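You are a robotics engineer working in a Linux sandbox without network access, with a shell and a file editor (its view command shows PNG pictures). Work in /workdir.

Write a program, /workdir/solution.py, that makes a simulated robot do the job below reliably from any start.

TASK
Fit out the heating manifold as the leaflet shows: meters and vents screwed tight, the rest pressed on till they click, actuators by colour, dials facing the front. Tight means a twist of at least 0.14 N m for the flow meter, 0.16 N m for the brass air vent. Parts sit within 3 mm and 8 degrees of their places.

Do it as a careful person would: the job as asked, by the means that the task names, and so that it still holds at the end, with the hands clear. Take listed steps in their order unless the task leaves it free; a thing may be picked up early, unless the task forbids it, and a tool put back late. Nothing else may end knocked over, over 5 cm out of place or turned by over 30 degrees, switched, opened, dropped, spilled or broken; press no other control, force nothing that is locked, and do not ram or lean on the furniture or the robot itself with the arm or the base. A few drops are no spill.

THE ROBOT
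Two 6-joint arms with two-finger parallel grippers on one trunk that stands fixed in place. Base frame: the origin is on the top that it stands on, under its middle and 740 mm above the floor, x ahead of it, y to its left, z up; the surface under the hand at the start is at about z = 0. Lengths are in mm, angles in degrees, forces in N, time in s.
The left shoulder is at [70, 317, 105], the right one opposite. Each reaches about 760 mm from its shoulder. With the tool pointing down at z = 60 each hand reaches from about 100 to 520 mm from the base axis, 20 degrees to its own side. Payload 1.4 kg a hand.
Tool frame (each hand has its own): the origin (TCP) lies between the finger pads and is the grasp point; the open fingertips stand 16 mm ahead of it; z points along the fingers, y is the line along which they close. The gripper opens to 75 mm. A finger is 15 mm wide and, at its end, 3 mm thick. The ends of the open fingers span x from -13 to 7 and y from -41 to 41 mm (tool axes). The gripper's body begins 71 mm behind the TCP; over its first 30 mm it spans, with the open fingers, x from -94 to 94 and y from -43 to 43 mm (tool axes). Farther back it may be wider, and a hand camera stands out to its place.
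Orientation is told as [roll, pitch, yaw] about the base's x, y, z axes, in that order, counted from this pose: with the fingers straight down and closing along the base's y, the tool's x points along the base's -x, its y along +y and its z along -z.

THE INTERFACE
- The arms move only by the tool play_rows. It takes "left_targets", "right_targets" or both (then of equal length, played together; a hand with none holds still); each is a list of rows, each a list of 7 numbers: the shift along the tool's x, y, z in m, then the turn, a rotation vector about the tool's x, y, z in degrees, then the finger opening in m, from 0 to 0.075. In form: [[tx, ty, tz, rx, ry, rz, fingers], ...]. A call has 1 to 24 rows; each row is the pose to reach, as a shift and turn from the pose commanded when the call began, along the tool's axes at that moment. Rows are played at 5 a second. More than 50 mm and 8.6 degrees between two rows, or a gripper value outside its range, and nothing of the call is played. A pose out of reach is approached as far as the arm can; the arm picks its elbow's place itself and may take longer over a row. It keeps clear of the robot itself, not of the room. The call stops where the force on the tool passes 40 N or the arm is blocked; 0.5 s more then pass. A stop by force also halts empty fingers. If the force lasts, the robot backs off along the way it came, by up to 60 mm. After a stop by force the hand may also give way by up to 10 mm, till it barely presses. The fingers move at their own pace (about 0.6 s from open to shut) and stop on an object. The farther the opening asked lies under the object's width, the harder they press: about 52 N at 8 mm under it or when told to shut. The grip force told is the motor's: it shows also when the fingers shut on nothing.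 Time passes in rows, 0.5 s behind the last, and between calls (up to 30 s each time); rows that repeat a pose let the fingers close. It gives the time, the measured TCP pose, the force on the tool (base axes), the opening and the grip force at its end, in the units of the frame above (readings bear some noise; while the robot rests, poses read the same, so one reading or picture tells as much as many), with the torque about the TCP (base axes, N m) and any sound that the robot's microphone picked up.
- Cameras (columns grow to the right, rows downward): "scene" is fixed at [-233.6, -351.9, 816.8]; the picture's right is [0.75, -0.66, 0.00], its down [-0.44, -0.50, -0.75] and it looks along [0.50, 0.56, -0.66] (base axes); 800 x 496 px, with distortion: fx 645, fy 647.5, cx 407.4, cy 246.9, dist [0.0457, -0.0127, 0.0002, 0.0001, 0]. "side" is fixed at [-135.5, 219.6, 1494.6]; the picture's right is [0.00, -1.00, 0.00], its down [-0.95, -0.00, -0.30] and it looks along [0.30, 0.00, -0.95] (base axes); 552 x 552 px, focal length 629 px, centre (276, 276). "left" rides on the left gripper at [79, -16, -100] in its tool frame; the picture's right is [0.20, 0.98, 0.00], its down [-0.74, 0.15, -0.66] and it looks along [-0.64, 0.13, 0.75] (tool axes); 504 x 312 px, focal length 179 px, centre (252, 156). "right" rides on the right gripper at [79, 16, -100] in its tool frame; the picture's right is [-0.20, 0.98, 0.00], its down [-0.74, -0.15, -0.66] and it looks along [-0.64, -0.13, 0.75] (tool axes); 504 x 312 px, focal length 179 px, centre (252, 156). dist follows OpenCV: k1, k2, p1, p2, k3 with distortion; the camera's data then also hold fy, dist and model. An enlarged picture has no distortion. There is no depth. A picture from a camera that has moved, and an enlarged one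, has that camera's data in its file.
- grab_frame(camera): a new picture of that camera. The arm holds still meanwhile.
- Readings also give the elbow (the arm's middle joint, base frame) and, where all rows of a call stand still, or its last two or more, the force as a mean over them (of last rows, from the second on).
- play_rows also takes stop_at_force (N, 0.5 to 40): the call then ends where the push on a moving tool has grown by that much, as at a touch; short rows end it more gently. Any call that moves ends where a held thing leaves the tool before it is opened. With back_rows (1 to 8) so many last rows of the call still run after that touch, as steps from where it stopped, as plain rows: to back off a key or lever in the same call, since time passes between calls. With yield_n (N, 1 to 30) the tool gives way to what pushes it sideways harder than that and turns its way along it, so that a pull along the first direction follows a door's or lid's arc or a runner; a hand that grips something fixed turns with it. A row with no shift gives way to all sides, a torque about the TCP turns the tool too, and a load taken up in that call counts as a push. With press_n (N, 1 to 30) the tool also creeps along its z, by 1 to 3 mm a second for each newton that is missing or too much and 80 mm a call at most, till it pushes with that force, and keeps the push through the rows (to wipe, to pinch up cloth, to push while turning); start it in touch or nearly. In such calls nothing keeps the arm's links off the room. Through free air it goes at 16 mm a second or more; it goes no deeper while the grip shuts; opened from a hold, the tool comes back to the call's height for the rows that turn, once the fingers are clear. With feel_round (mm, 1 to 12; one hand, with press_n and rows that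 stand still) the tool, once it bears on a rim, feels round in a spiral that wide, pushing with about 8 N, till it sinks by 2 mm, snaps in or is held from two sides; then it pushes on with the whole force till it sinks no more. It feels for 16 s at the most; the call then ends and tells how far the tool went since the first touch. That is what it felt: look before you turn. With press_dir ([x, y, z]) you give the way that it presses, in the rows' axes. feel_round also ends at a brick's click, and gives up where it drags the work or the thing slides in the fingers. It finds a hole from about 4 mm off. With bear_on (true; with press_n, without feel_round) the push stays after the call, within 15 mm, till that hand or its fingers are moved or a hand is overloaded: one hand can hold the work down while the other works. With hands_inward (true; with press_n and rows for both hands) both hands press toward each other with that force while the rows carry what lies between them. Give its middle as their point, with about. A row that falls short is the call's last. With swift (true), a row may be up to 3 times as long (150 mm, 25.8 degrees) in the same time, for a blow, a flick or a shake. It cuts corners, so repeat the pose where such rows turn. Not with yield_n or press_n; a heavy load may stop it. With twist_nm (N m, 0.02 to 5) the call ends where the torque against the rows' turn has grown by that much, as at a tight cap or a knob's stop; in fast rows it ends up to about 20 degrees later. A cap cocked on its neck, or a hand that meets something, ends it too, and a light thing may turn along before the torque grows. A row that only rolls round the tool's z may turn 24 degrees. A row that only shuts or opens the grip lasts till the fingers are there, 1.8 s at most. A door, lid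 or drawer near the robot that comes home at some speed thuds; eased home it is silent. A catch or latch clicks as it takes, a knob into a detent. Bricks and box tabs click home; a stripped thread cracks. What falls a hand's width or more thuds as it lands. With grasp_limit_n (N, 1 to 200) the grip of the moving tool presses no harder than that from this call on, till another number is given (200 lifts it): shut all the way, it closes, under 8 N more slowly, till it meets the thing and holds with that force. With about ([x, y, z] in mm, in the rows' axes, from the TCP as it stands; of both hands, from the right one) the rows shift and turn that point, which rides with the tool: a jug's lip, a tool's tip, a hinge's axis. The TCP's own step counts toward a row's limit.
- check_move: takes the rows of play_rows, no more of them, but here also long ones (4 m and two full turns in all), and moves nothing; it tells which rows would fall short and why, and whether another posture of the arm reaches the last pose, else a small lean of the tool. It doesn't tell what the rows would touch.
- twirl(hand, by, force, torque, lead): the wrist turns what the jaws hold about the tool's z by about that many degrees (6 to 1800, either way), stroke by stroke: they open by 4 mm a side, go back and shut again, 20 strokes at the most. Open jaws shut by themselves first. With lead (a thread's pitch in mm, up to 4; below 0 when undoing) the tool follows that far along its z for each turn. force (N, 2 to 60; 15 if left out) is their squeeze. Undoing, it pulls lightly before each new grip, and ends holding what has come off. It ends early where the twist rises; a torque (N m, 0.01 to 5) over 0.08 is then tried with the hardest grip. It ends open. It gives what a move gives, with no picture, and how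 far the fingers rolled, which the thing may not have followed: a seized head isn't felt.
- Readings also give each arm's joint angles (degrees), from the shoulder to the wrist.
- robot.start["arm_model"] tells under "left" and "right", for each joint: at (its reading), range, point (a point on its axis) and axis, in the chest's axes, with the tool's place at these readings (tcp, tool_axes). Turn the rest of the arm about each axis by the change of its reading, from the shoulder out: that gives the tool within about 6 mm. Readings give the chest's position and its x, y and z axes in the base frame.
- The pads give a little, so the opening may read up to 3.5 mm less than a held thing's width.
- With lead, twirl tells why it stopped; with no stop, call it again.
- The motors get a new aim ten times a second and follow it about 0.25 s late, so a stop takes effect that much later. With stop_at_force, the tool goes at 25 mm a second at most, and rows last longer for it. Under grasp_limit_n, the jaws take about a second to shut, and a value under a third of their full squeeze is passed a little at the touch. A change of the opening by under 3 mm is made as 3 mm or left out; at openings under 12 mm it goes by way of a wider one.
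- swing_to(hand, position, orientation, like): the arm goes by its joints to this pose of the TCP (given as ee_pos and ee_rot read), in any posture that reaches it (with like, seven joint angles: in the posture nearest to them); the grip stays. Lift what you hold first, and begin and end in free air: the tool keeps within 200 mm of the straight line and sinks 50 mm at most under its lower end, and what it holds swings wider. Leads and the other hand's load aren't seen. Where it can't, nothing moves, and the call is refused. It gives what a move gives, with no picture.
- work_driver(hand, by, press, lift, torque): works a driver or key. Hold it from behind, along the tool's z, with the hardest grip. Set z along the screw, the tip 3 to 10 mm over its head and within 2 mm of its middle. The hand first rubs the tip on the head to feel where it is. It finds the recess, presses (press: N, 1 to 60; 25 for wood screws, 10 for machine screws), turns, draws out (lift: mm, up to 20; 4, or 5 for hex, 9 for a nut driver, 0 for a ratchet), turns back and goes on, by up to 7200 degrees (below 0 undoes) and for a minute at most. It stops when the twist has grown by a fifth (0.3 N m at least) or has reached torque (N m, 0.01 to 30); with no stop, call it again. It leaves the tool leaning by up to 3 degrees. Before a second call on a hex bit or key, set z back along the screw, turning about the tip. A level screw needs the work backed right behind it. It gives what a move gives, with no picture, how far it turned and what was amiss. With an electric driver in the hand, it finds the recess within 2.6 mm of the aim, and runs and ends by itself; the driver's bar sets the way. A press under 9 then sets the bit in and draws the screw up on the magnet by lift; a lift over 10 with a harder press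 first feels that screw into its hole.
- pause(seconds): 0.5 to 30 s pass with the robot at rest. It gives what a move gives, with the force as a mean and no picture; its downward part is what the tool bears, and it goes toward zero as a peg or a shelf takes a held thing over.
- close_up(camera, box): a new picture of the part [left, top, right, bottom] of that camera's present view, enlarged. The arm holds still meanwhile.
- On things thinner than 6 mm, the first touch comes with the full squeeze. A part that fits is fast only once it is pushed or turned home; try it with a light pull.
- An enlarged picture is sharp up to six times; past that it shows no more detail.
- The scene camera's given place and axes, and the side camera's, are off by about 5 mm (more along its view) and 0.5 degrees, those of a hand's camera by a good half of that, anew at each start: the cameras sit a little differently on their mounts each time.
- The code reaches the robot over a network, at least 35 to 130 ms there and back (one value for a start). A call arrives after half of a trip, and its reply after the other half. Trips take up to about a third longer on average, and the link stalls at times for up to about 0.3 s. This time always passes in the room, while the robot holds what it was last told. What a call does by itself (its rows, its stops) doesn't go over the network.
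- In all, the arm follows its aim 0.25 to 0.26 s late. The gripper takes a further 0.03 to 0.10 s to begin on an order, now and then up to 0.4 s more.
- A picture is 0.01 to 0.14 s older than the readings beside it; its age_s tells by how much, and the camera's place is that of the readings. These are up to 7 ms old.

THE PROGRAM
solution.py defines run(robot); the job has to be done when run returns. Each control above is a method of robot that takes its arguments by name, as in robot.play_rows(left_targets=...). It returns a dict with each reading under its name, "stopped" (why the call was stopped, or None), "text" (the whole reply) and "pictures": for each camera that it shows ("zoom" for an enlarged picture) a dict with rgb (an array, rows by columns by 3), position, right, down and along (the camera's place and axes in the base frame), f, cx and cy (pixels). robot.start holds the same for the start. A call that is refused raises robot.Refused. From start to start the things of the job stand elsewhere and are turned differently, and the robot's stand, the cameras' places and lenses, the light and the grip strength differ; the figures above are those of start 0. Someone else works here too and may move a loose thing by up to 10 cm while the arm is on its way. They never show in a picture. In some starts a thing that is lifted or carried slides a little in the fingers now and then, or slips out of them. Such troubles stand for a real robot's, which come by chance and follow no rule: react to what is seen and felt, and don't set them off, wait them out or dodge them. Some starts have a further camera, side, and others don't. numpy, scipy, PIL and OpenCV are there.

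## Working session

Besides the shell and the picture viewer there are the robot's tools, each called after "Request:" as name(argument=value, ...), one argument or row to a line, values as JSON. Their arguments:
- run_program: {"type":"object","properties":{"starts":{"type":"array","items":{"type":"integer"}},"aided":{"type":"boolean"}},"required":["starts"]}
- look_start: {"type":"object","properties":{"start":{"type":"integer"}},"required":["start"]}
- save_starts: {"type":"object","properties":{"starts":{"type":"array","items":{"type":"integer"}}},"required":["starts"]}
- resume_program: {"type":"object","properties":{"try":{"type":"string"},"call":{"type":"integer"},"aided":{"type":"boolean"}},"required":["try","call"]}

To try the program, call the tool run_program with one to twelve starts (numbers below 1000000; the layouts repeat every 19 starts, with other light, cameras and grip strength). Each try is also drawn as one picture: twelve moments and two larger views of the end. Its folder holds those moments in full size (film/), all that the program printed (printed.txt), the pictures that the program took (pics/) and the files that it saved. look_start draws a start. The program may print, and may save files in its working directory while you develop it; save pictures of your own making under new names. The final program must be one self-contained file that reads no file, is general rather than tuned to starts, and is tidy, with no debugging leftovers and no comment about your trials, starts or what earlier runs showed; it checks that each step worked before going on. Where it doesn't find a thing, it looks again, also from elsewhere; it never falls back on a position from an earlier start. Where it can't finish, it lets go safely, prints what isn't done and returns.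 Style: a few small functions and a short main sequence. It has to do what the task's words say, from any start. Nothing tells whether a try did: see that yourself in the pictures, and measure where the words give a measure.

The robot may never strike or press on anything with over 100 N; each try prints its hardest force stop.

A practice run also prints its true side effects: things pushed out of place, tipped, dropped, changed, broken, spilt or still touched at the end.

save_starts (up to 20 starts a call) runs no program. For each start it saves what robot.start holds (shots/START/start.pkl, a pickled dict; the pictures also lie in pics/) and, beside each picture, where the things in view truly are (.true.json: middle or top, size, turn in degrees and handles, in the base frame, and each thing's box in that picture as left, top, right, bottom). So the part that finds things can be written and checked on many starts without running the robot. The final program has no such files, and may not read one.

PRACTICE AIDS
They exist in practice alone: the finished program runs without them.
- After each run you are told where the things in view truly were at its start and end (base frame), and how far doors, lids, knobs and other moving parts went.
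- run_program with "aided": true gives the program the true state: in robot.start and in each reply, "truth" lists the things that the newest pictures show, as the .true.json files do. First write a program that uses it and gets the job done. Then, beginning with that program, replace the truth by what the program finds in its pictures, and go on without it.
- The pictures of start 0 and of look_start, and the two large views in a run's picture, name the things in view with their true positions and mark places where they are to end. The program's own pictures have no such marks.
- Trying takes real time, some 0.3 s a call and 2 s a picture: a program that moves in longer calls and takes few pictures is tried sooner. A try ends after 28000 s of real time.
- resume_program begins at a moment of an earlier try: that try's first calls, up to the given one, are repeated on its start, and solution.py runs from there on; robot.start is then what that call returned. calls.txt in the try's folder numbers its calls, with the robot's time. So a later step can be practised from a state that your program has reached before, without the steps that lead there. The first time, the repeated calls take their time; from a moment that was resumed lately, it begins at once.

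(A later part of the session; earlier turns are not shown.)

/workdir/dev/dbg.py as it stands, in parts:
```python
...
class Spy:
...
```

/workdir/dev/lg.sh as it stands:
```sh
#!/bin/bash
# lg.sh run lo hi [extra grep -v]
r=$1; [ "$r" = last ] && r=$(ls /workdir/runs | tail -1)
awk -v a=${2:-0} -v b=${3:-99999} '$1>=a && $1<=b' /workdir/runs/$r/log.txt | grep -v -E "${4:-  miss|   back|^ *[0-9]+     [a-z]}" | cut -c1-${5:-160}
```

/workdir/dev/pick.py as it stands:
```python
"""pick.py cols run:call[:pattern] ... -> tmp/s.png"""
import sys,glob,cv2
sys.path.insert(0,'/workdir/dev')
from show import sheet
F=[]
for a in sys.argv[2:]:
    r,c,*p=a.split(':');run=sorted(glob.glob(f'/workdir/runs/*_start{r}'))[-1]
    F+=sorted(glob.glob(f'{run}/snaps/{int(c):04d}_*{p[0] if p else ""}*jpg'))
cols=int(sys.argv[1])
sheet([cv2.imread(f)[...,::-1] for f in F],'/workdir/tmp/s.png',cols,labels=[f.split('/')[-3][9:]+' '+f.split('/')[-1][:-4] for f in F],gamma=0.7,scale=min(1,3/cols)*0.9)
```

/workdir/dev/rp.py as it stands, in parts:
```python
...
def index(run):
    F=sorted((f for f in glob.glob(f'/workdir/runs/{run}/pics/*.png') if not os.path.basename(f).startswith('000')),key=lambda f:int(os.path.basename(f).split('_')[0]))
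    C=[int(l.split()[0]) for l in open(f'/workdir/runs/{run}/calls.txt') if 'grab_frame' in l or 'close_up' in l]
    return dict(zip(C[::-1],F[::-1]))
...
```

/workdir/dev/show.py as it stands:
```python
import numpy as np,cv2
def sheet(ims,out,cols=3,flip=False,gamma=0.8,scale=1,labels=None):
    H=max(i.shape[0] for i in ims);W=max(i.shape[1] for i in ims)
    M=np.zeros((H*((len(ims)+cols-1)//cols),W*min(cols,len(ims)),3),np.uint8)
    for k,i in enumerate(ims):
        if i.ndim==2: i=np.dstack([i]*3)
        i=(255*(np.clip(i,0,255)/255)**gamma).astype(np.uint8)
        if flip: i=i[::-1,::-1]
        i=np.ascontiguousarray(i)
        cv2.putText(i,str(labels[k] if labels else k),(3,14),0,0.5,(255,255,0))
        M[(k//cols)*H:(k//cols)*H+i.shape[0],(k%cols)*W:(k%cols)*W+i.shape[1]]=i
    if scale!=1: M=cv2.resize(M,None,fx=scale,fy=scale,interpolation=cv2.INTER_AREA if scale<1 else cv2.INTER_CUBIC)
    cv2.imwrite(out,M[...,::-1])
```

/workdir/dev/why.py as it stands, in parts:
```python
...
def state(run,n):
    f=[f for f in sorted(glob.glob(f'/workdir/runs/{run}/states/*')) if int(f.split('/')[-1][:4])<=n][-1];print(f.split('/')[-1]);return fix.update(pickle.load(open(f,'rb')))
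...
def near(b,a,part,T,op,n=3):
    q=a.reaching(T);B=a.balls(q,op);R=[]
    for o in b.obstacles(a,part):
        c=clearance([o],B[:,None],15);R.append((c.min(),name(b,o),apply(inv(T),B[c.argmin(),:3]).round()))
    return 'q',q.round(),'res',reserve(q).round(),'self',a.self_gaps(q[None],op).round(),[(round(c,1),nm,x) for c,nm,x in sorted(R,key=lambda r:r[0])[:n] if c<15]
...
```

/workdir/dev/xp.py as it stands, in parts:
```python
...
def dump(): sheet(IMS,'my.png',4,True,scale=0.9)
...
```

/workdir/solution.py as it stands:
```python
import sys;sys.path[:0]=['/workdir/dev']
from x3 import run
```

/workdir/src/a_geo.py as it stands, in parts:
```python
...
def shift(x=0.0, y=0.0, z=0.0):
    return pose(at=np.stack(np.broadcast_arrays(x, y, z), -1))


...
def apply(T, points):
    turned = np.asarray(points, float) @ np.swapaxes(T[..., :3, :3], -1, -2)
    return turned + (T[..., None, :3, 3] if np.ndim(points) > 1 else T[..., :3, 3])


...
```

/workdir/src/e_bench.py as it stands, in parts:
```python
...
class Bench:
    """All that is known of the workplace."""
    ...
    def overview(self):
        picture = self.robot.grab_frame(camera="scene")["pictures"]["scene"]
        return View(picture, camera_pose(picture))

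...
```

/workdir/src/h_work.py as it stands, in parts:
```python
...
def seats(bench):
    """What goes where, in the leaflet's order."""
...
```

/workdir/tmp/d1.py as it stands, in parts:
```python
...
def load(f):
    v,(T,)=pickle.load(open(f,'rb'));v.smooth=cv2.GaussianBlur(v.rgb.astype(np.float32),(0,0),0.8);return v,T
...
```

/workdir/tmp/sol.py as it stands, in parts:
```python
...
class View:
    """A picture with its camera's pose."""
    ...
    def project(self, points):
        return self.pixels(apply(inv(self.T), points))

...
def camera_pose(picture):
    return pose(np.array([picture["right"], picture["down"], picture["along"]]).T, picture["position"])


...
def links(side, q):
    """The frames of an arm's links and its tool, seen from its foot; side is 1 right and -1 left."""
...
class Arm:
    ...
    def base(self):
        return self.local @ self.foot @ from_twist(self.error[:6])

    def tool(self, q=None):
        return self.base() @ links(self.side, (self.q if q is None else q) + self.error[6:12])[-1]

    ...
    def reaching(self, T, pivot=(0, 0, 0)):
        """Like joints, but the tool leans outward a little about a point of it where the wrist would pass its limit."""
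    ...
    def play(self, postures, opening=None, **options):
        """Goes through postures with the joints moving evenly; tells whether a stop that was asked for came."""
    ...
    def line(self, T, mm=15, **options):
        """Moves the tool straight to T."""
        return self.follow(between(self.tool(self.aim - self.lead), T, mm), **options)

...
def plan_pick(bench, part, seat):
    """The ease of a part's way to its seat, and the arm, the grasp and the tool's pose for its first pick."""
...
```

```bash
cd /workdir; dev/lg.sh last 1351 1420 "  miss|   back|^ *[0-9]+     [a-z]|   at |  seat |  push" 150 | head -30; echo; dev/lg.sh 052_start58 853 925 "  miss|   back|^ *[0-9]+     [a-z]" 170; echo;  dev/lg.sh 052_start58 1290 1410 "  miss|   back|^ *[0-9]+     [a-z]" 170
```

```text
1351 == dial
1354   stem 0.67 [-0.6  0.9  1.6  5.  -2.5  1.7] lean 5.53
1354  pick dial [198.3  78.5  35.5] 11.21 left 9
1360   inspect dial -0.01 0.53 [-2.9  0.9  1.7] [ 0.1 -0.1  0. ]
1366   grip 38.60 for 40 54.70
1369   held 0.53 [-0.5  0.3  0.8 -0.3  1.  -0. ] of 0.53 0.53 0.53 0.00
1369  deliver 11.45 [362.3 370.6 124.7]
1377   held 0.66 [-0.4  0.3  0.5 -0.   0.4 -0.4] of 0.66 0.66 0.66 0.00
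1384   lowered [-0.1  0.8 20.9] tilt 1.40 [-2.1, -0.8, 3.0]
1390   rests [-0.8  0.6  5.3]
1392   turn dial 135.13 -101.35 519.16 6
1402   grip 13.10 for 14 54.80
1403   turned [-1.   2.5  4.4  0.5 -0.9 34.1]
1405   turn dial 34.06 -34.06 670.59 12
1415   grip 38.80 for 40 54.90
1416   turned [-1.2  0.6  3.4  0.4  0.1  0.1]
1417   ! play_rows heard: snap

 856   dragged [14.4 58.7 -8.9] for [11.3 64.   0. ] z -7.70 [-1.5, -3.7, -0.6]
 860   inspect green actuator -0.40 -0.64 [ 4.4 -8.   0.1] [-0.  0. -0.]
 862   inspect green actuator -0.26 -0.08 [  3.5 -13.3  -7. ] [ 79.5  62.4 -80.1]
 862 !! SETBACK the green actuator is not where it was
 877   maybe green actuator [338. 526.  21.] 476.92
 880   inspect green actuator 0.26 0.76 [-1.6  2.2  2.7] [-0.   0.   0.7]
 880  pick green actuator [336.  527.8  23.8] 1.38 left 8
 880  drag 0.36
 881    route 22 -3.19 -2.79
 885   inspect green actuator 0.33 -0.06 [ 0.8 -1.8 -0.5] [ 0.  -0.   0.2]
 890    at [ -1.4  -1.7 -10.9   0.2  -0.9  -0.8]
 890 !! SETBACK the fingers are held up
 891  pick green actuator [336.8 525.9  23.4] -102.53 right 14
 891  drag 0.54
 893   ! play_rows stopped in row 5 (left hand): the held thing left the tool; the commanded pose is now the measured one
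 894 !! SETBACK stopped in row 5 (left hand): the held thing left the tool; the commanded pose is now the measured one
 894  pick green actuator [336.8 525.9  23.4] -102.53 right 14
 894  drag -0.98
 898   inspect green actuator 0.51 0.56 [ 0.5 -0.6 -0.2] [-0.   0.  -0.3]
 904   dragged [ 6.  23.4 -0.1] for [ 6.1 34.5  0. ] z -1.63 [-0.9, -3.2, 1.6]
 908   inspect green actuator 0.34 0.75 [-0.3 -2.3  0.6] [-0.  0.  0.]
 908  pick green actuator [343.  546.4  23.8] -102.53 right 14
 908  drag 2.78
 912   inspect green actuator 0.43 0.74 [-0.6 -0.7  0.2] [-0.1  0.   0. ]
 918   dragged [15.3 23.   0.2] for [17.5 30.3  0. ] z -0.93 [-1.5, -2.6, 1.1]
 922   inspect green actuator 0.43 0.79 [ 1.  -1.2  0.8] [ 0.1 -0.  -0.8]
 922  pick green actuator [358.7 567.5  24.9] 6.78 left 8

1291   dragged [-61.7 -19.3 -17.8] for [-61.1 -22.2   0. ] z -17.21 [2.4, 0.1, -0.1]
1292   dragged [-71.7 -24.6 -15.2] for [-61.1 -22.2   0. ] z -14.65 [3.2, 1.1, 0.6]
1293   dragged [-71.2 -30.7  -8. ] for [-61.1 -22.2   0. ] z -7.52 [6.2, 1.2, 0.1]
1297   inspect red handle -0.40 -0.93 [ 7.7 -7.9 -0.1] [-0.  -0.  10.6]
1299   inspect red handle -0.50 -0.92 [-0.1  0.3 -0.1] [-0. -0. -1.]
1299 !! SETBACK the red handle is not where it was
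1302   ! play_rows stopped in row 5 (left hand): the force on the tool passed its limit at 40 N (the readings are from after the stop); the commanded pose is now the meas
1303    route 20 0.00 0.07
1323   maybe red handle [546. 403.   9.] 295.60
1326   inspect red handle 0.24 0.48 [-0.7  2.4  0.7] [ 0.  -0.  -0.5]
1326  pick red handle [545.6 405.1  10.1] 5.89 left 14
1330   inspect red handle 0.04 0.67 [ 1.6  0.7 -1.7] [-0.   0.  -0.8]
1341   ! play_rows stopped in row 8 (left hand): the force on the tool passed its limit at 40 N (the readings are from after the stop); the commanded pose is now the meas
1342 !! SETBACK stopped in row 8 (left hand): the force on the tool passed its limit at 40 N (the readings are from after the stop); the commanded pose is now the measure
1343  pick red handle [547.2 405.8   8.4] 3.93 left 14
1343  drag 7.97
1347   inspect red handle 0.22 0.74 [-2.   0.4 -0.7] [ 0.  -0.   0.9]
1353   dragged [-9.4 11.5  0. ] for [-26.8  22.5   0. ] z 1.78 [3.4, -0.3, 4.2]
1354   dragged [-33.3  30.5 -14.4] for [-26.8  22.5   0. ] z -12.51 [1.2, 0.1, -0.4]
1355   dragged [-44.5  38.1 -17. ] for [-26.8  22.5   0. ] z -15.08 [4.7, 1.3, 0.2]
1359   inspect red handle -0.40 -0.96 [-9.8  4.  -0. ] [-0.   0.   6.8]
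1361   inspect red handle 0.14 0.81 [ 35.3 -19.7   0.4] [-0.  0.  2.]
1361  pick red handle [536.1 424.6   8. ] -102.52 left 9
1361  drag 7.75
1365   inspect red handle 0.14 0.68 [ 1.6 -1.5  0.5] [-0.  -0.  -1.6]
1371   dragged [-27.5  -1.4 -15.1] for [-35.   0.   0.] z -15.51 [3.3, -0.2, 1.4]
1372   dragged [-45.1  -2.3 -15. ] for [-35.   0.   0.] z -15.44 [4.7, 1.1, 1.0]
1373   dragged [-64.4  -3.  -15.6] for [-35.   0.   0.] z -15.96 [-0.4, -1.7, -0.3]
1377   inspect red handle -0.40 -0.91 [-2.3 -0.6 -0.2] [  0.   -0.  -14.5]
1379   inspect red handle -0.37 -0.86 [-40.5   3.3   0.4] [  0.   -0.  -69.6]
1379 !! SETBACK the red handle is not where it was
1402   maybe red handle [551. 427.   9.] 329.25
1405   inspect red handle 0.20 0.50 [ 1.5 -0.5 -0.4] [ 0.  -0.  -1.4]
1405  pick red handle [552.7 426.3   9.1] 6.02 left 14
1409   inspect red handle 0.10 0.71 [ 1.8  1.8 -1.8] [-0.   0.   0.2]
```

```bash
cd /workdir; dev/lg.sh 052_start58 1275 1305 "   back|^ *[0-9]+     [a-z]" 330; echo; dev/lg.sh 052_start58 1326 1343 "   back|^ *[0-9]+     [a-z]" 330; python dev/pick.py 3 58:1285 58:1330 58:1347 58:1365 58:1409 58:1297; ls runs/052_start58/snaps | sed -n '/^128/p;/^129/p'| tr '\n' ' '
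```

```text
1275    push 10 [-2.  -2.4 -2.9] [-0.9, -0.7, 12.7]
1276    push 10 [-1.9 -2.3 -3.2] [2.2, 0.4, 16.4]
1277   ! play_rows heard: snap
1277    push 17 [-2.  -3.4 -4.9] [0.3, -0.2, 21.6]
1280 == red handle
1280  pick red handle [542.  401.    8.5] 2.08 left 14
1280  drag 8.07
1285   inspect red handle 0.38 0.52 [ 0.  -0.1  0.1] [0.  0.  0.2]
1287    miss [ 0.1 -0.8 -8.2]
1289    miss [ 1.2  0.5 -0.8]
1291   dragged [-61.7 -19.3 -17.8] for [-61.1 -22.2   0. ] z -17.21 [2.4, 0.1, -0.1]
1292   dragged [-71.7 -24.6 -15.2] for [-61.1 -22.2   0. ] z -14.65 [3.2, 1.1, 0.6]
1293   dragged [-71.2 -30.7  -8. ] for [-61.1 -22.2   0. ] z -7.52 [6.2, 1.2, 0.1]
1297   inspect red handle -0.40 -0.93 [ 7.7 -7.9 -0.1] [-0.  -0.  10.6]
1299   inspect red handle -0.50 -0.92 [-0.1  0.3 -0.1] [-0. -0. -1.]
1299 !! SETBACK the red handle is not where it was
1302   ! play_rows stopped in row 5 (left hand): the force on the tool passed its limit at 40 N (the readings are from after the stop); the commanded pose is now the measured one
1303    route 20 0.00 0.07

1326   inspect red handle 0.24 0.48 [-0.7  2.4  0.7] [ 0.  -0.  -0.5]
1326  pick red handle [545.6 405.1  10.1] 5.89 left 14
1330   inspect red handle 0.04 0.67 [ 1.6  0.7 -1.7] [-0.   0.  -0.8]
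1332    miss [  3.1   4.3 -12.1]
1334    miss [  3.3   3.7 -11.5]
1336    miss [  3.5   3.3 -10.8]
1338    miss [ 4.1  3.4 -9.1]
1340    miss [ 4.3  3.3 -8.7]
1341   ! play_rows stopped in row 8 (left hand): the force on the tool passed its limit at 40 N (the readings are from after the stop); the commanded pose is now the measured one
1342 !! SETBACK stopped in row 8 (left hand): the force on the tool passed its limit at 40 N (the readings are from after the stop); the commanded pose is now the measured one
1343  pick red handle [547.2 405.8   8.4] 3.93 left 14
1343  drag 7.97
1285_inspect_red_handle.jpg 1297_inspect_red_handle.jpg 1299.pkl 1299_any_red_handle.jpg 
```

View /workdir/tmp/s.png

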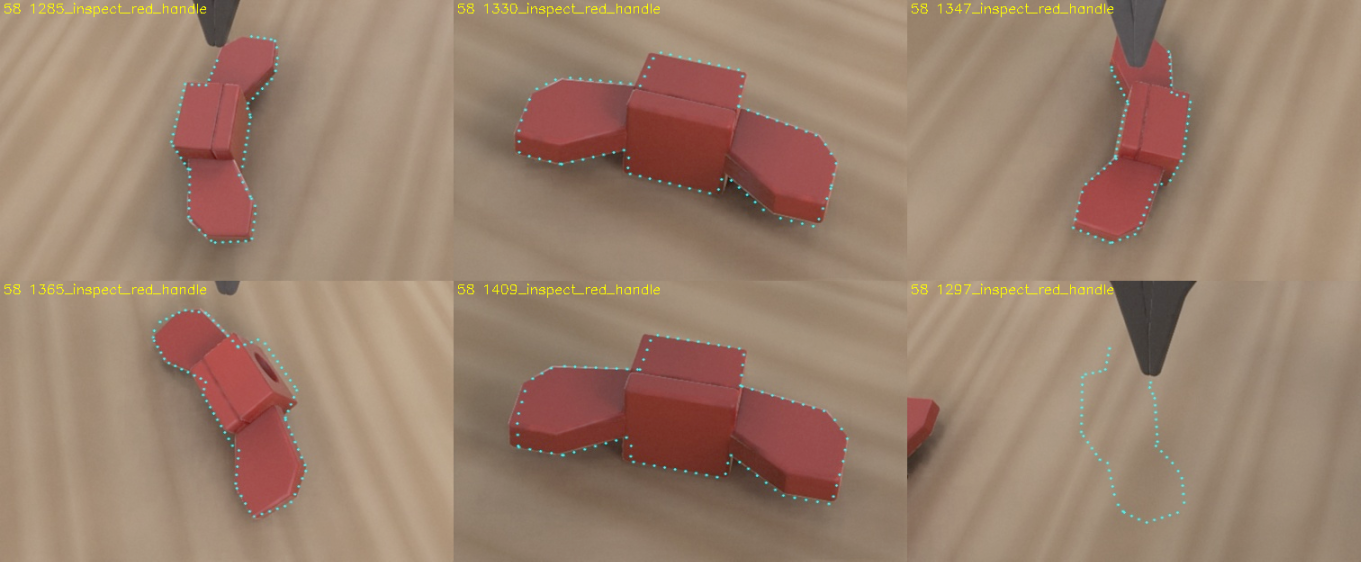

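```bash
cd /workdir; grep -E "^13(0[0-3]|3[0-9]|4[0-2]) " runs/052_start58/calls.txt | tr '\n' ';'; ls runs/052_start58; cat dev/why.py; sed -n 1,60p dev/dbg.py
```

```text
1300 2513.9 s play_rows;1301 2514.9 s play_rows;1302 2517.2 s play_rows;1303 2518.1 s swing_to;1330 2586.2 s close_up;1331 2587.6 s play_rows;1332 2589.2 s play_rows;1333 2590.3 s play_rows;1334 2591.9 s play_rows;1335 2593.0 s play_rows;1336 2594.6 s play_rows;1337 2595.7 s play_rows;1338 2597.4 s play_rows;1339 2598.6 s play_rows;1340 2600.3 s play_rows;1341 2602.9 s play_rows;1342 2603.8 s swing_to;calls.txt
film
film.png
log.txt
pics
printed.txt
snaps
solution.py
states
import sys;sys.path[:0]=['/workdir/src','/workdir/dev']
from h_work import *
import pickle,glob,fix
def state(run,n):
    f=[f for f in sorted(glob.glob(f'/workdir/runs/{run}/states/*')) if int(f.split('/')[-1][:4])<=n][-1];print(f.split('/')[-1]);return fix.update(pickle.load(open(f,'rb')))
def name(b,o): return getattr(o,'name',None) or next((n for n in('table','manifold','rack','leaflet') if getattr(b,n) is o),'wall/arm')
def near(b,a,part,T,op,n=3):
    q=a.reaching(T);B=a.balls(q,op);R=[]
    for o in b.obstacles(a,part):
        c=clearance([o],B[:,None],15);R.append((c.min(),name(b,o),apply(inv(T),B[c.argmin(),:3]).round()))
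    return 'q',q.round(),'res',reserve(q).round(),'self',a.self_gaps(q[None],op).round(),[(round(c,1),nm,x) for c,nm,x in sorted(R,key=lambda r:r[0])[:n] if c<15]
def best(b,part,T,G=None,n=3,**k):
    G=G or GRASPS[part.kind];E=np.array([eases(b,a,part,[T],G,**k)[0] for a in b.arms])
    for i in np.argsort(-E.ravel())[:n]:
        a,g,s=np.unravel_index(i,E.shape);X=T@spins(part)[s]@G[g].tool
        print(b.arms[a].name,'g',GRASPS[part.kind].index(G[g]),'s',s,round(E[a,g,s],1),'y',X[:3,1].round(2),'z',X[:3,2].round(2),*near(b,b.arms[a],part,X,opening_for(G[g].width,T)))
"""development logging; the final build has none of it"""
import sys,pickle,time,os
import numpy as np,cv2
np.set_printoptions(precision=1,suppress=True,linewidth=220)
STATE=dict(calls=0,t=0,file=None,n=0)
def log(*a):
    text=' '.join(f'{x:.2f}' if isinstance(x,(float,np.floating)) else str(x) for x in a)
    if STATE['file']: STATE['file'].write(f"{STATE['calls']:4d} {text}\n");STATE['file'].flush()
    elif STATE.get('loud',True): print(text)
def snap(name,view,things,others=()):
    if not STATE['file']: return
    from c_sight import outline,apply
    im=view.rgb.copy()
    for t in things:
        P,N,E=outline(t,view.T[:3,3],2,[o for o in [*things,*others,*view.gripper] if o is not t])
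        for u in view.project(apply(t.T,P)):
            if abs(u).max()<2000: cv2.circle(im,tuple(((u-0.5)*16).astype(int).tolist()),12,(0,255,255),-1,cv2.LINE_AA,4)
    os.makedirs('snaps',exist_ok=True);cv2.imwrite(f"snaps/{STATE['calls']:04d}_{name.replace(' ','_')}.jpg",im[::-1,::-1,::-1])
    if name.startswith('any'):
        import copy;v=copy.copy(view);v.smooth=None;v.toned={};pickle.dump((v,[t.T for t in things]),open(f"snaps/{STATE['calls']:04d}.pkl",'wb'))
def keep(name,bench,views=False):
    if not STATE['file']: return
    import copy
    b=copy.copy(bench);b.time=STATE['t'];b.robot=None;b.arms=[copy.copy(a) for a in bench.arms]
    for a in b.arms: a.robot=None;a.reply={k:v for k,v in a.reply.items() if k!='pictures'}
    b.views=[copy.copy(v) for v in bench.views] if views else []
    for v in b.views: v.smooth=None;v.toned={}
    os.makedirs('states',exist_ok=True);pickle.dump(b,open(f"states/{STATE['calls']:04d}_{name.replace(' ','_')}.pkl",'wb'))
class Spy:
    def __init__(s,r,calls=0):
        s.r=r;s.start=r.start;s.Refused=r.Refused;STATE['file']=open('log.txt','w');STATE['calls']=calls
    def __getattr__(s,n):
        f=getattr(s.r,n)
        def g(**k):
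            try: r=f(**k)
            except s.Refused as e:
                log('!! refused',n,str(e)[:200]);raise
            STATE['calls']+=1;STATE['t']=r.get('time',STATE['t'])
            said=[l for l in r['text'].split('\n') if 'heard' in l or 'stopped' in l or 'out of reach' in l]
            if said: log('  !',n,' | '.join(said)[:260])
            if r.get('truth'): STATE['truth']=r['truth']
            return r
        return g
def truth(arm,part,tag='',point=None):
    """aided runs: where the newest picture's things of this kind truly are"""
    import re
    if 'truth' not in STATE: return
    word={'dial':'gauge|dial|thermo'}.get(part.kind,part.kind)
    T=[t for t in STATE.get('truth',[]) if re.search(word,t['name'])]
    log('  TRUTH',tag,[{k:x for k,x in t.items() if k not in('box','name','handles')} for t in T] or [t['name'] for t in STATE.get('truth',[])],'mine',part.centre())
```

```bash
cd /workdir; cat > tmp/t2.py <<'EOF'
import sys;sys.path[:0]=['/workdir/dev']
from why import *
b=state('052_start58',1327);p=next(p for p in b.parts if p.name=='red handle');a=b.arms[0]
e,arm,g,T=plan_pick(b,p,seats(b)[15][1]);print(e,GRASPS['handle'].index(g),T.round(2))
for z in (0,-12,-28,-40): print(z,*near(b,a,p,T@shift(z=z),30,4))
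q=a.reaching(T@shift(z=-28));F=[a.base()@f for f in links(a.side,q+a.error[6:12])]
for f in F: print(f[:3,3].round())
print(a.error.round(1))
print(b.manifold.T[:3,3])
EOF
python tmp/t2.py; ls runs/052_start58/pics | sed -n '/^13[34]/p' | tr '\n' ' '; ls runs/052_start58/film
```

```text
1326_red_handle.pkl
5.8923438521946565 14 [[ -0.9  -0.2   0.3 538.8]
 [ -0.2   1.    0.1 403.7]
 [ -0.3   0.   -0.9  19.5]
 [  0.    0.    0.    1. ]]
0 q [-11.  45.  66.  52.  93.  -2.] res 36.0 self [25.] [(np.float64(7.5), 'table', array([  5., -17.,  14.]))]
-12 q [-11.  44.  66.  53.  93.  -2.] res 35.0 self [25.] [(np.float64(12.7), 'manifold', array([ 80., -16., -99.])), (np.float64(14.2), 'yellow actuator', array([ 80., -16., -99.]))]
-28 q [-11.  42.  66.  56.  93.  -2.] res 32.0 self [25.] [(np.float64(7.4), 'manifold', array([ 80., -16., -99.])), (np.float64(8.3), 'yellow actuator', array([ 80., -16., -99.]))]
-40 q [-11.  41.  65.  57.  93.  -2.] res 31.0 self [25.] [(np.float64(3.3), 'manifold', array([ 80., -16., -99.])), (np.float64(3.9), 'yellow actuator', array([ 80., -16., -99.]))]
[ 52. 300. 104.]
[ 72. 304. 104.]
[243. 340. 301.]
[489. 393. 287.]
[514. 399. 217.]
[514. 399. 217.]
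[529. 402.  46.]
[-7.6  0.8 -1.1  0.3 -0.2  0.  -1.   0.1 -0.3 -2.6 -3.   1.5 -2.2  0.7 -2.3  0.3  0.2  0.3]
[291.1 331.3   0. ]
1336_zoom.json 1336_zoom.png 1337_left.json 1337_left.png 133_right.json 133_right.png 00_0s.png
01_78s.png
02_144s.png
03_311s.png
04_489s.png
05_839s.png
06_1035s.png
07_1416s.png
08_1744s.png
09_2383s.png
10_2785s.png
11_3213s.png
```

```bash
cd /workdir; cat > dev/xcam.py <<'EOF'
import sys,pickle
sys.path[:0]=['/workdir/src','/workdir/dev']
from h_work import *
from dbg import Spy
def run(robot):
    b=Bench(Spy(robot));out=[]
    for a in b.arms: a.play([PARKED]*3)
    a=b.arms[1]
    for q in ([-25,-5,80,60,90,0],[-25,-5,80,60,90,90],[-25,-5,80,60,90,-90],[-25,-5,80,-20,90,90],[-25,-5,80,-20,90,0],[-25,-5,80,-20,90,-100]):
        a.play([np.array(q,float)]*4)
        v=b.overview();c=v.project(apply(a.tool(),(20,0,-90)))
        p=robot.close_up(camera='scene',box=[int(c[0]-130),int(c[1]-81),int(c[0]+130),int(c[1]+81)])['pictures']['zoom']
        out.append((p,a.tool(),a.mount))
    pickle.dump(out,open('cam.pkl','wb'))
EOF
cp solution.py tmp/stub.py; sed 's/x3/xcam/' tmp/stub.py > solution.py
```

```text
(no output)
```

Request:
run_program(
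  starts=[0],
)

```text
start 0: the program crashed; ended at 8 s after 5 calls; force stops 0; side effects: none; picture: runs/054_start0/film.png
truly, at the start (base frame, mm): flow meter middle [274.0, -5.0, 53.0], turned -79.0 degrees; flow meter middle [287.0, -70.0, 53.0], turned -79.0 degrees; flow meter middle [299.0, -134.0, 53.0], turned -79.0 degrees; flow meter middle [336.0, 7.0, 53.0], turned -79.0 degrees; red locking collar middle [272.0, 581.0, 11.0], turned 39.0 degrees; red locking collar middle [69.0, 483.0, 11.0], turned -146.0 degrees; red locking collar middle [278.0, 741.0, 11.0], turned 90.0 degrees; red locking collar middle [521.0, 413.0, 11.0], turned 2.0 degrees; brass air vent middle [349.0, -57.0, 52.0], turned -79.0 degrees; brass air vent middle [362.0, -122.0, 52.0], turned -79.0 degrees; green actuator middle [354.0, 503.0, 26.0], turned -101.0 degrees; yellow actuator middle [382.0, 718.0, 21.0], turned 117.0 degrees; purple actuator middle [436.0, 539.0, 26.0], turned -75.0 degrees; orange actuator middle [365.0, 592.0, 26.0], turned -108.0 degrees; red valve handle middle [143.0, 505.0, 9.0], turned -176.0 degrees; blue valve handle middle [621.0, 540.0, 9.0], turned 140.0 degrees
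truly, at the end (base frame, mm): flow meter middle [274.0, -5.0, 53.0], turned -79.0 degrees; flow meter middle [287.0, -70.0, 53.0], turned -79.0 degrees; flow meter middle [299.0, -134.0, 53.0], turned -79.0 degrees; flow meter middle [336.0, 7.0, 53.0], turned -79.0 degrees; red locking collar middle [272.0, 581.0, 11.0], turned 39.0 degrees; red locking collar middle [69.0, 483.0, 11.0], turned -146.0 degrees; red locking collar middle [278.0, 741.0, 11.0], turned 90.0 degrees; red locking collar middle [521.0, 413.0, 11.0], turned 2.0 degrees; brass air vent middle [349.0, -57.0, 52.0], turned -79.0 degrees; brass air vent middle [362.0, -122.0, 52.0], turned -79.0 degrees; green actuator middle [354.0, 503.0, 26.0], turned -101.0 degrees; yellow actuator middle [382.0, 718.0, 21.0], turned 117.0 degrees; purple actuator middle [436.0, 539.0, 26.0], turned -75.0 degrees; orange actuator middle [365.0, 592.0, 26.0], turned -108.0 degrees; red valve handle middle [143.0, 505.0, 9.0], turned -176.0 degrees; blue valve handle middle [621.0, 540.0, 9.0], turned 140.0 degrees
Traceback (most recent call last):
  File "/workdir/dev/xcam.py", line 12, in run
    p=robot.close_up(camera='scene',box=[int(c[0]-130),int(c[1]-81),int(c[0]+130),int(c[1]+81)])['pictures']['zoom']
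      ~~~~~~~~~~~~~~^^^^^^^^^^^^^^^^^^^^^^^^^^^^^^^^^^^^^^^^^^^^^^^^^^^^^^^^^^^^^^^^^^^^^^^^^^^^
Refused: 810 is not a number from 0 to 800
```

```bash
cd /workdir; cp tmp/stub.py solution.py; cat > tmp/t3.py <<'EOF'
import sys,pickle,glob
sys.path[:0]=['/workdir/src','/workdir/dev']
from h_work import *
from show import sheet
ims=[]
for p,T,M in pickle.load(open(sorted(glob.glob('runs/*_start0/cam.pkl'))[-1],'rb')):
    v=View(p,camera_pose(p));im=v.rgb.copy()
    C=apply(T@M,box((-21,21),(-21,21),(-23,0)));U=v.project(C).astype(int)
    for i in range(8):
        for j in (1,2,4):
            if not i&j: cv2.line(im,tuple(U[i].tolist()),tuple(U[i|j].tolist()),(255,255,0),1)
    c=apply(T,M[:3,3]);cv2.circle(im,tuple(v.project(c).astype(int).tolist()),int(19*v.f/norm(c-v.T[:3,3])),(0,255,255),1)
    for x in box((7,),(-39,39),(16,)): cv2.circle(im,tuple(v.project(apply(T,x)).astype(int).tolist()),3,(255,0,0),-1)
    ims.append(im)
print(M.round(2))
sheet(ims,'tmp/s.png',3,gamma=0.6,scale=0.75)
EOF
python tmp/t3.py
```

```text
Traceback (most recent call last):
  File "/workdir/tmp/t3.py", line 6, in <module>
    for p,T,M in pickle.load(open(sorted(glob.glob('runs/*_start0/cam.pkl'))[-1],'rb')):
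                                  ~~~~~~~~~~~~~~~~~~~~~~~~~~~~~~~~~~~~~~~~~~^^^^
IndexError: list index out of range
```

View /workdir/tmp/s.png

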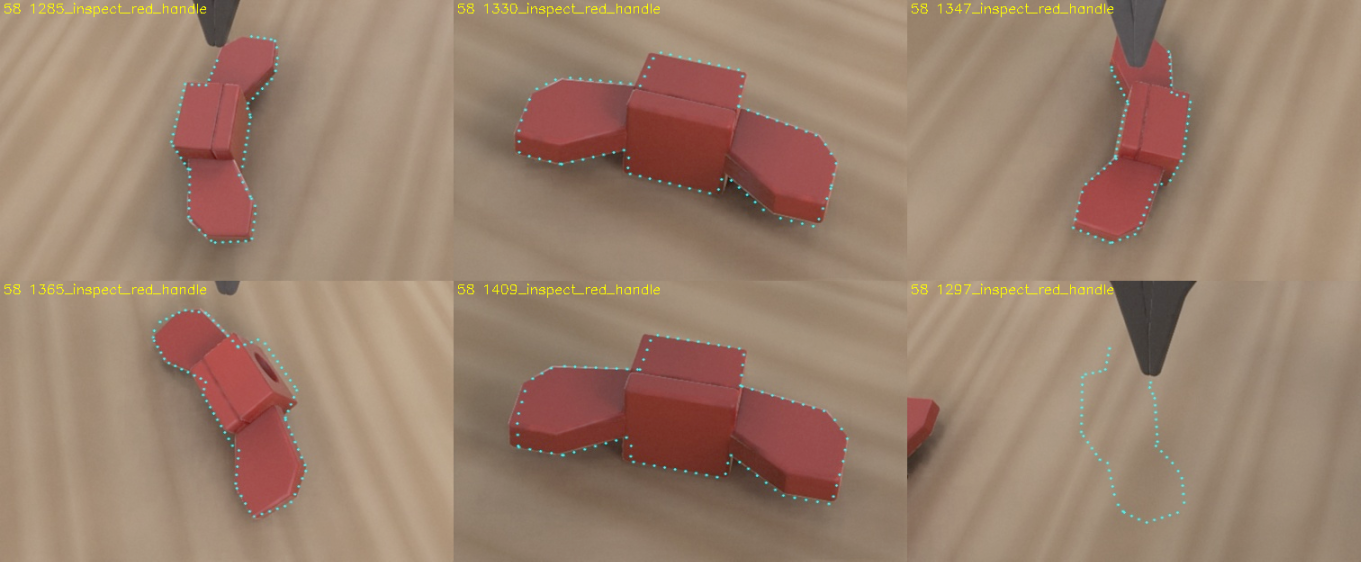

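```bash
cd /workdir; sed -i 's/\[-25,/[35,/g; s/c=v.project(apply(a.tool(),(20,0,-90)))/c=np.clip(v.project(apply(a.tool(),(20,0,-90))),(131,82),(669,414))/' dev/xcam.py; sed 's/x3/xcam/' tmp/stub.py > solution.py
```

```text
(no output)
```

Request:
run_program(
  starts=[0],
)

```text
start 0: the program ran to its end; ended at 34 s after 22 calls; force stops 0; side effects: none; picture: runs/055_start0/film.png
truly, at the start (base frame, mm): flow meter middle [274.0, -5.0, 53.0], turned -79.0 degrees; flow meter middle [287.0, -70.0, 53.0], turned -79.0 degrees; flow meter middle [299.0, -134.0, 53.0], turned -79.0 degrees; flow meter middle [336.0, 7.0, 53.0], turned -79.0 degrees; red locking collar middle [272.0, 581.0, 11.0], turned 39.0 degrees; red locking collar middle [69.0, 483.0, 11.0], turned -146.0 degrees; red locking collar middle [278.0, 741.0, 11.0], turned 90.0 degrees; red locking collar middle [521.0, 413.0, 11.0], turned 2.0 degrees; brass air vent middle [349.0, -57.0, 52.0], turned -79.0 degrees; brass air vent middle [362.0, -122.0, 52.0], turned -79.0 degrees; green actuator middle [354.0, 503.0, 26.0], turned -101.0 degrees; yellow actuator middle [382.0, 718.0, 21.0], turned 117.0 degrees; purple actuator middle [436.0, 539.0, 26.0], turned -75.0 degrees; orange actuator middle [365.0, 592.0, 26.0], turned -108.0 degrees; red valve handle middle [143.0, 505.0, 9.0], turned -176.0 degrees; blue valve handle middle [621.0, 540.0, 9.0], turned 140.0 degrees
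truly, at the end (base frame, mm): flow meter middle [274.0, -5.0, 53.0], turned -79.0 degrees; flow meter middle [287.0, -70.0, 53.0], turned -79.0 degrees; flow meter middle [299.0, -134.0, 53.0], turned -79.0 degrees; flow meter middle [336.0, 7.0, 53.0], turned -79.0 degrees; red locking collar middle [272.0, 581.0, 11.0], turned 39.0 degrees; red locking collar middle [69.0, 483.0, 11.0], turned -146.0 degrees; red locking collar middle [278.0, 741.0, 11.0], turned 90.0 degrees; red locking collar middle [521.0, 413.0, 11.0], turned 2.0 degrees; brass air vent middle [349.0, -57.0, 52.0], turned -79.0 degrees; brass air vent middle [362.0, -122.0, 52.0], turned -79.0 degrees; green actuator middle [354.0, 503.0, 26.0], turned -101.0 degrees; yellow actuator middle [382.0, 718.0, 21.0], turned 117.0 degrees; purple actuator middle [436.0, 539.0, 26.0], turned -75.0 degrees; orange actuator middle [365.0, 592.0, 26.0], turned -108.0 degrees; red valve handle middle [143.0, 505.0, 9.0], turned -176.0 degrees; blue valve handle middle [621.0, 540.0, 9.0], turned 140.0 degrees
```

```bash
cd /workdir; cp tmp/stub.py solution.py; python tmp/t3.py
```

```text
[[  -0.2   -0.7   -0.6   79. ]
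 [   1.    -0.1   -0.1   17. ]
 [   0.    -0.7    0.8 -101. ]
 [   0.     0.     0.     1. ]]
```

View /workdir/tmp/s.png

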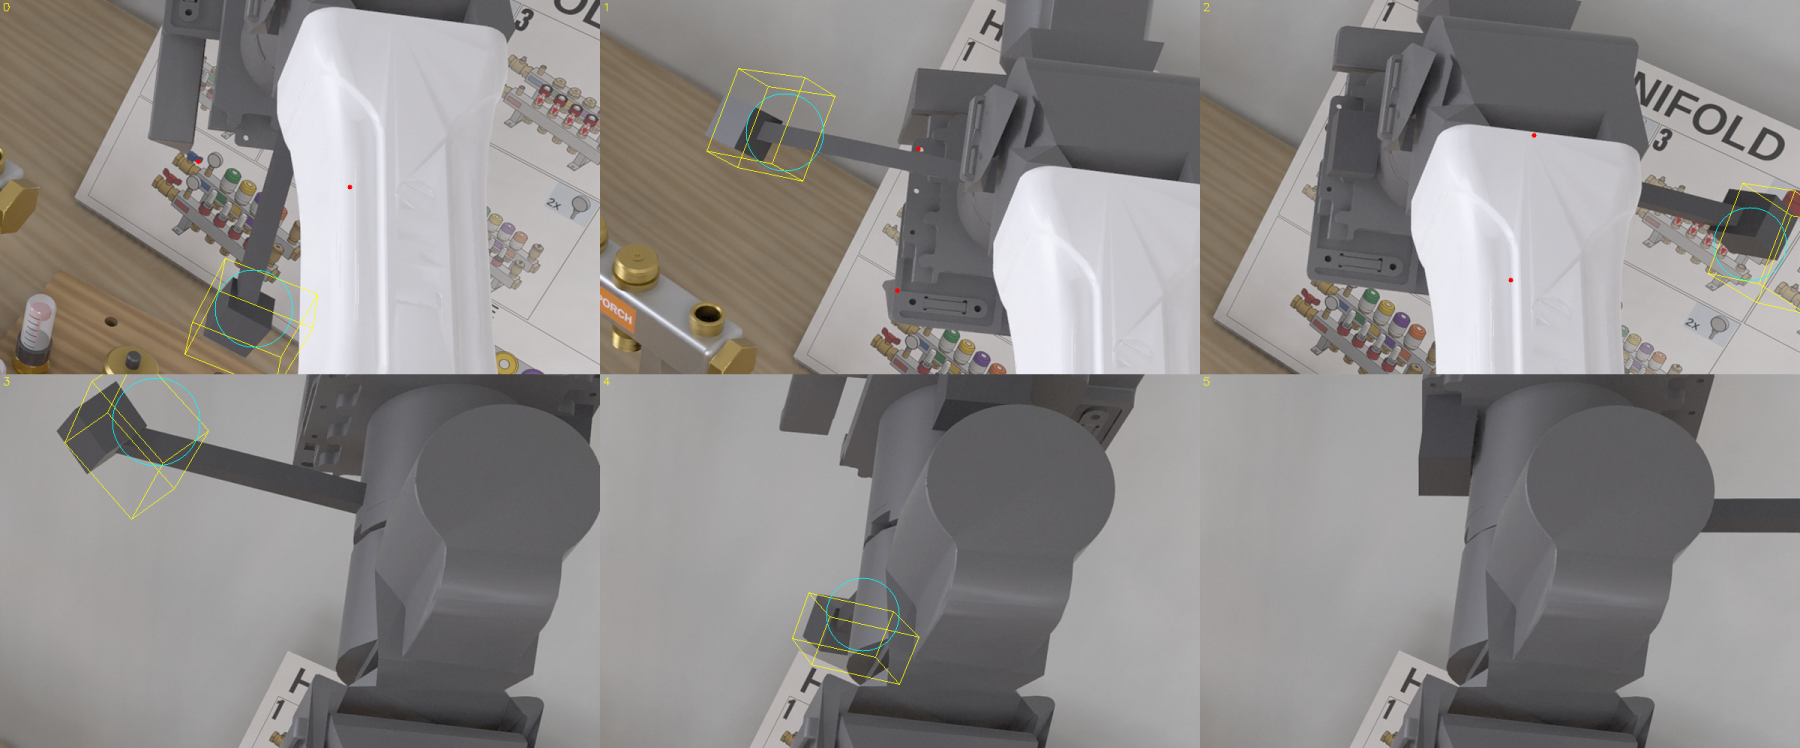

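```bash
cd /workdir; cat > tmp/t3.py <<'EOF'
import sys,pickle,glob
sys.path[:0]=['/workdir/src','/workdir/dev']
from h_work import *
from show import sheet
ims=[]
for p,T,M in pickle.load(open(sorted(glob.glob('runs/*_start0/cam.pkl'))[-1],'rb'))[:4]:
    v=View(p,camera_pose(p));im=v.rgb.copy()
    C=apply(T@M,box((-13,13),(-13,13),(-29,-3)));U=v.project(C).astype(int)
    for i in range(8):
        for j in (1,2,4):
            if not i&j: cv2.line(im,tuple(U[i].tolist()),tuple(U[i|j].tolist()),(255,255,0),1)
    mid=apply(M,(0,0,-16))
    for x in [*np.linspace((-44,0,mid[2]),mid,9)]:
        c=apply(T,x);cv2.circle(im,tuple(v.project(c).astype(int).tolist()),int(8*v.f/norm(c-v.T[:3,3])),(0,255,255),1)
    for *x,r in HAND[:20]:
        c=apply(T,x);cv2.circle(im,tuple(v.project(c).astype(int).tolist()),int(r*v.f/norm(c-v.T[:3,3])),(0,255,0),1)
    for x in box((7,),(-39,39),(16,)): cv2.circle(im,tuple(v.project(apply(T,x)).astype(int).tolist()),3,(255,0,0),-1)
    ims.append(im)
sheet(ims,'tmp/s.png',2,gamma=0.6,scale=0.85)
EOF
python tmp/t3.py; ls tmp/*.py | tr '\n' ' '
```

```text
tmp/ba0.py tmp/ba1.py tmp/ba2.py tmp/ba3.py tmp/ba4.py tmp/ba5.py tmp/d1.py tmp/d2.py tmp/e1.py tmp/e2.py tmp/e3.py tmp/e4.py tmp/e5.py tmp/err0.py tmp/f1.py tmp/f2.py tmp/f3.py tmp/f4.py tmp/f5.py tmp/fd.py tmp/final.py tmp/g1.py tmp/g2.py tmp/g3.py tmp/k0.py tmp/k1.py tmp/kfit.py tmp/kfit2.py tmp/l.py tmp/l2.py tmp/l3.py tmp/l4.py tmp/o1.py tmp/p1.py tmp/p2.py tmp/p3.py tmp/p4.py tmp/p5.py tmp/p6.py tmp/p7.py tmp/p8.py tmp/p9.py tmp/parts.py tmp/q1.py tmp/q2.py tmp/q3.py tmp/q4.py tmp/q5.py tmp/sc.py tmp/sol.py tmp/stub.py tmp/t1.py tmp/t2.py tmp/t3.py tmp/trk.py tmp/w1.py tmp/w2.py tmp/w3.py tmp/w4.py 
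```

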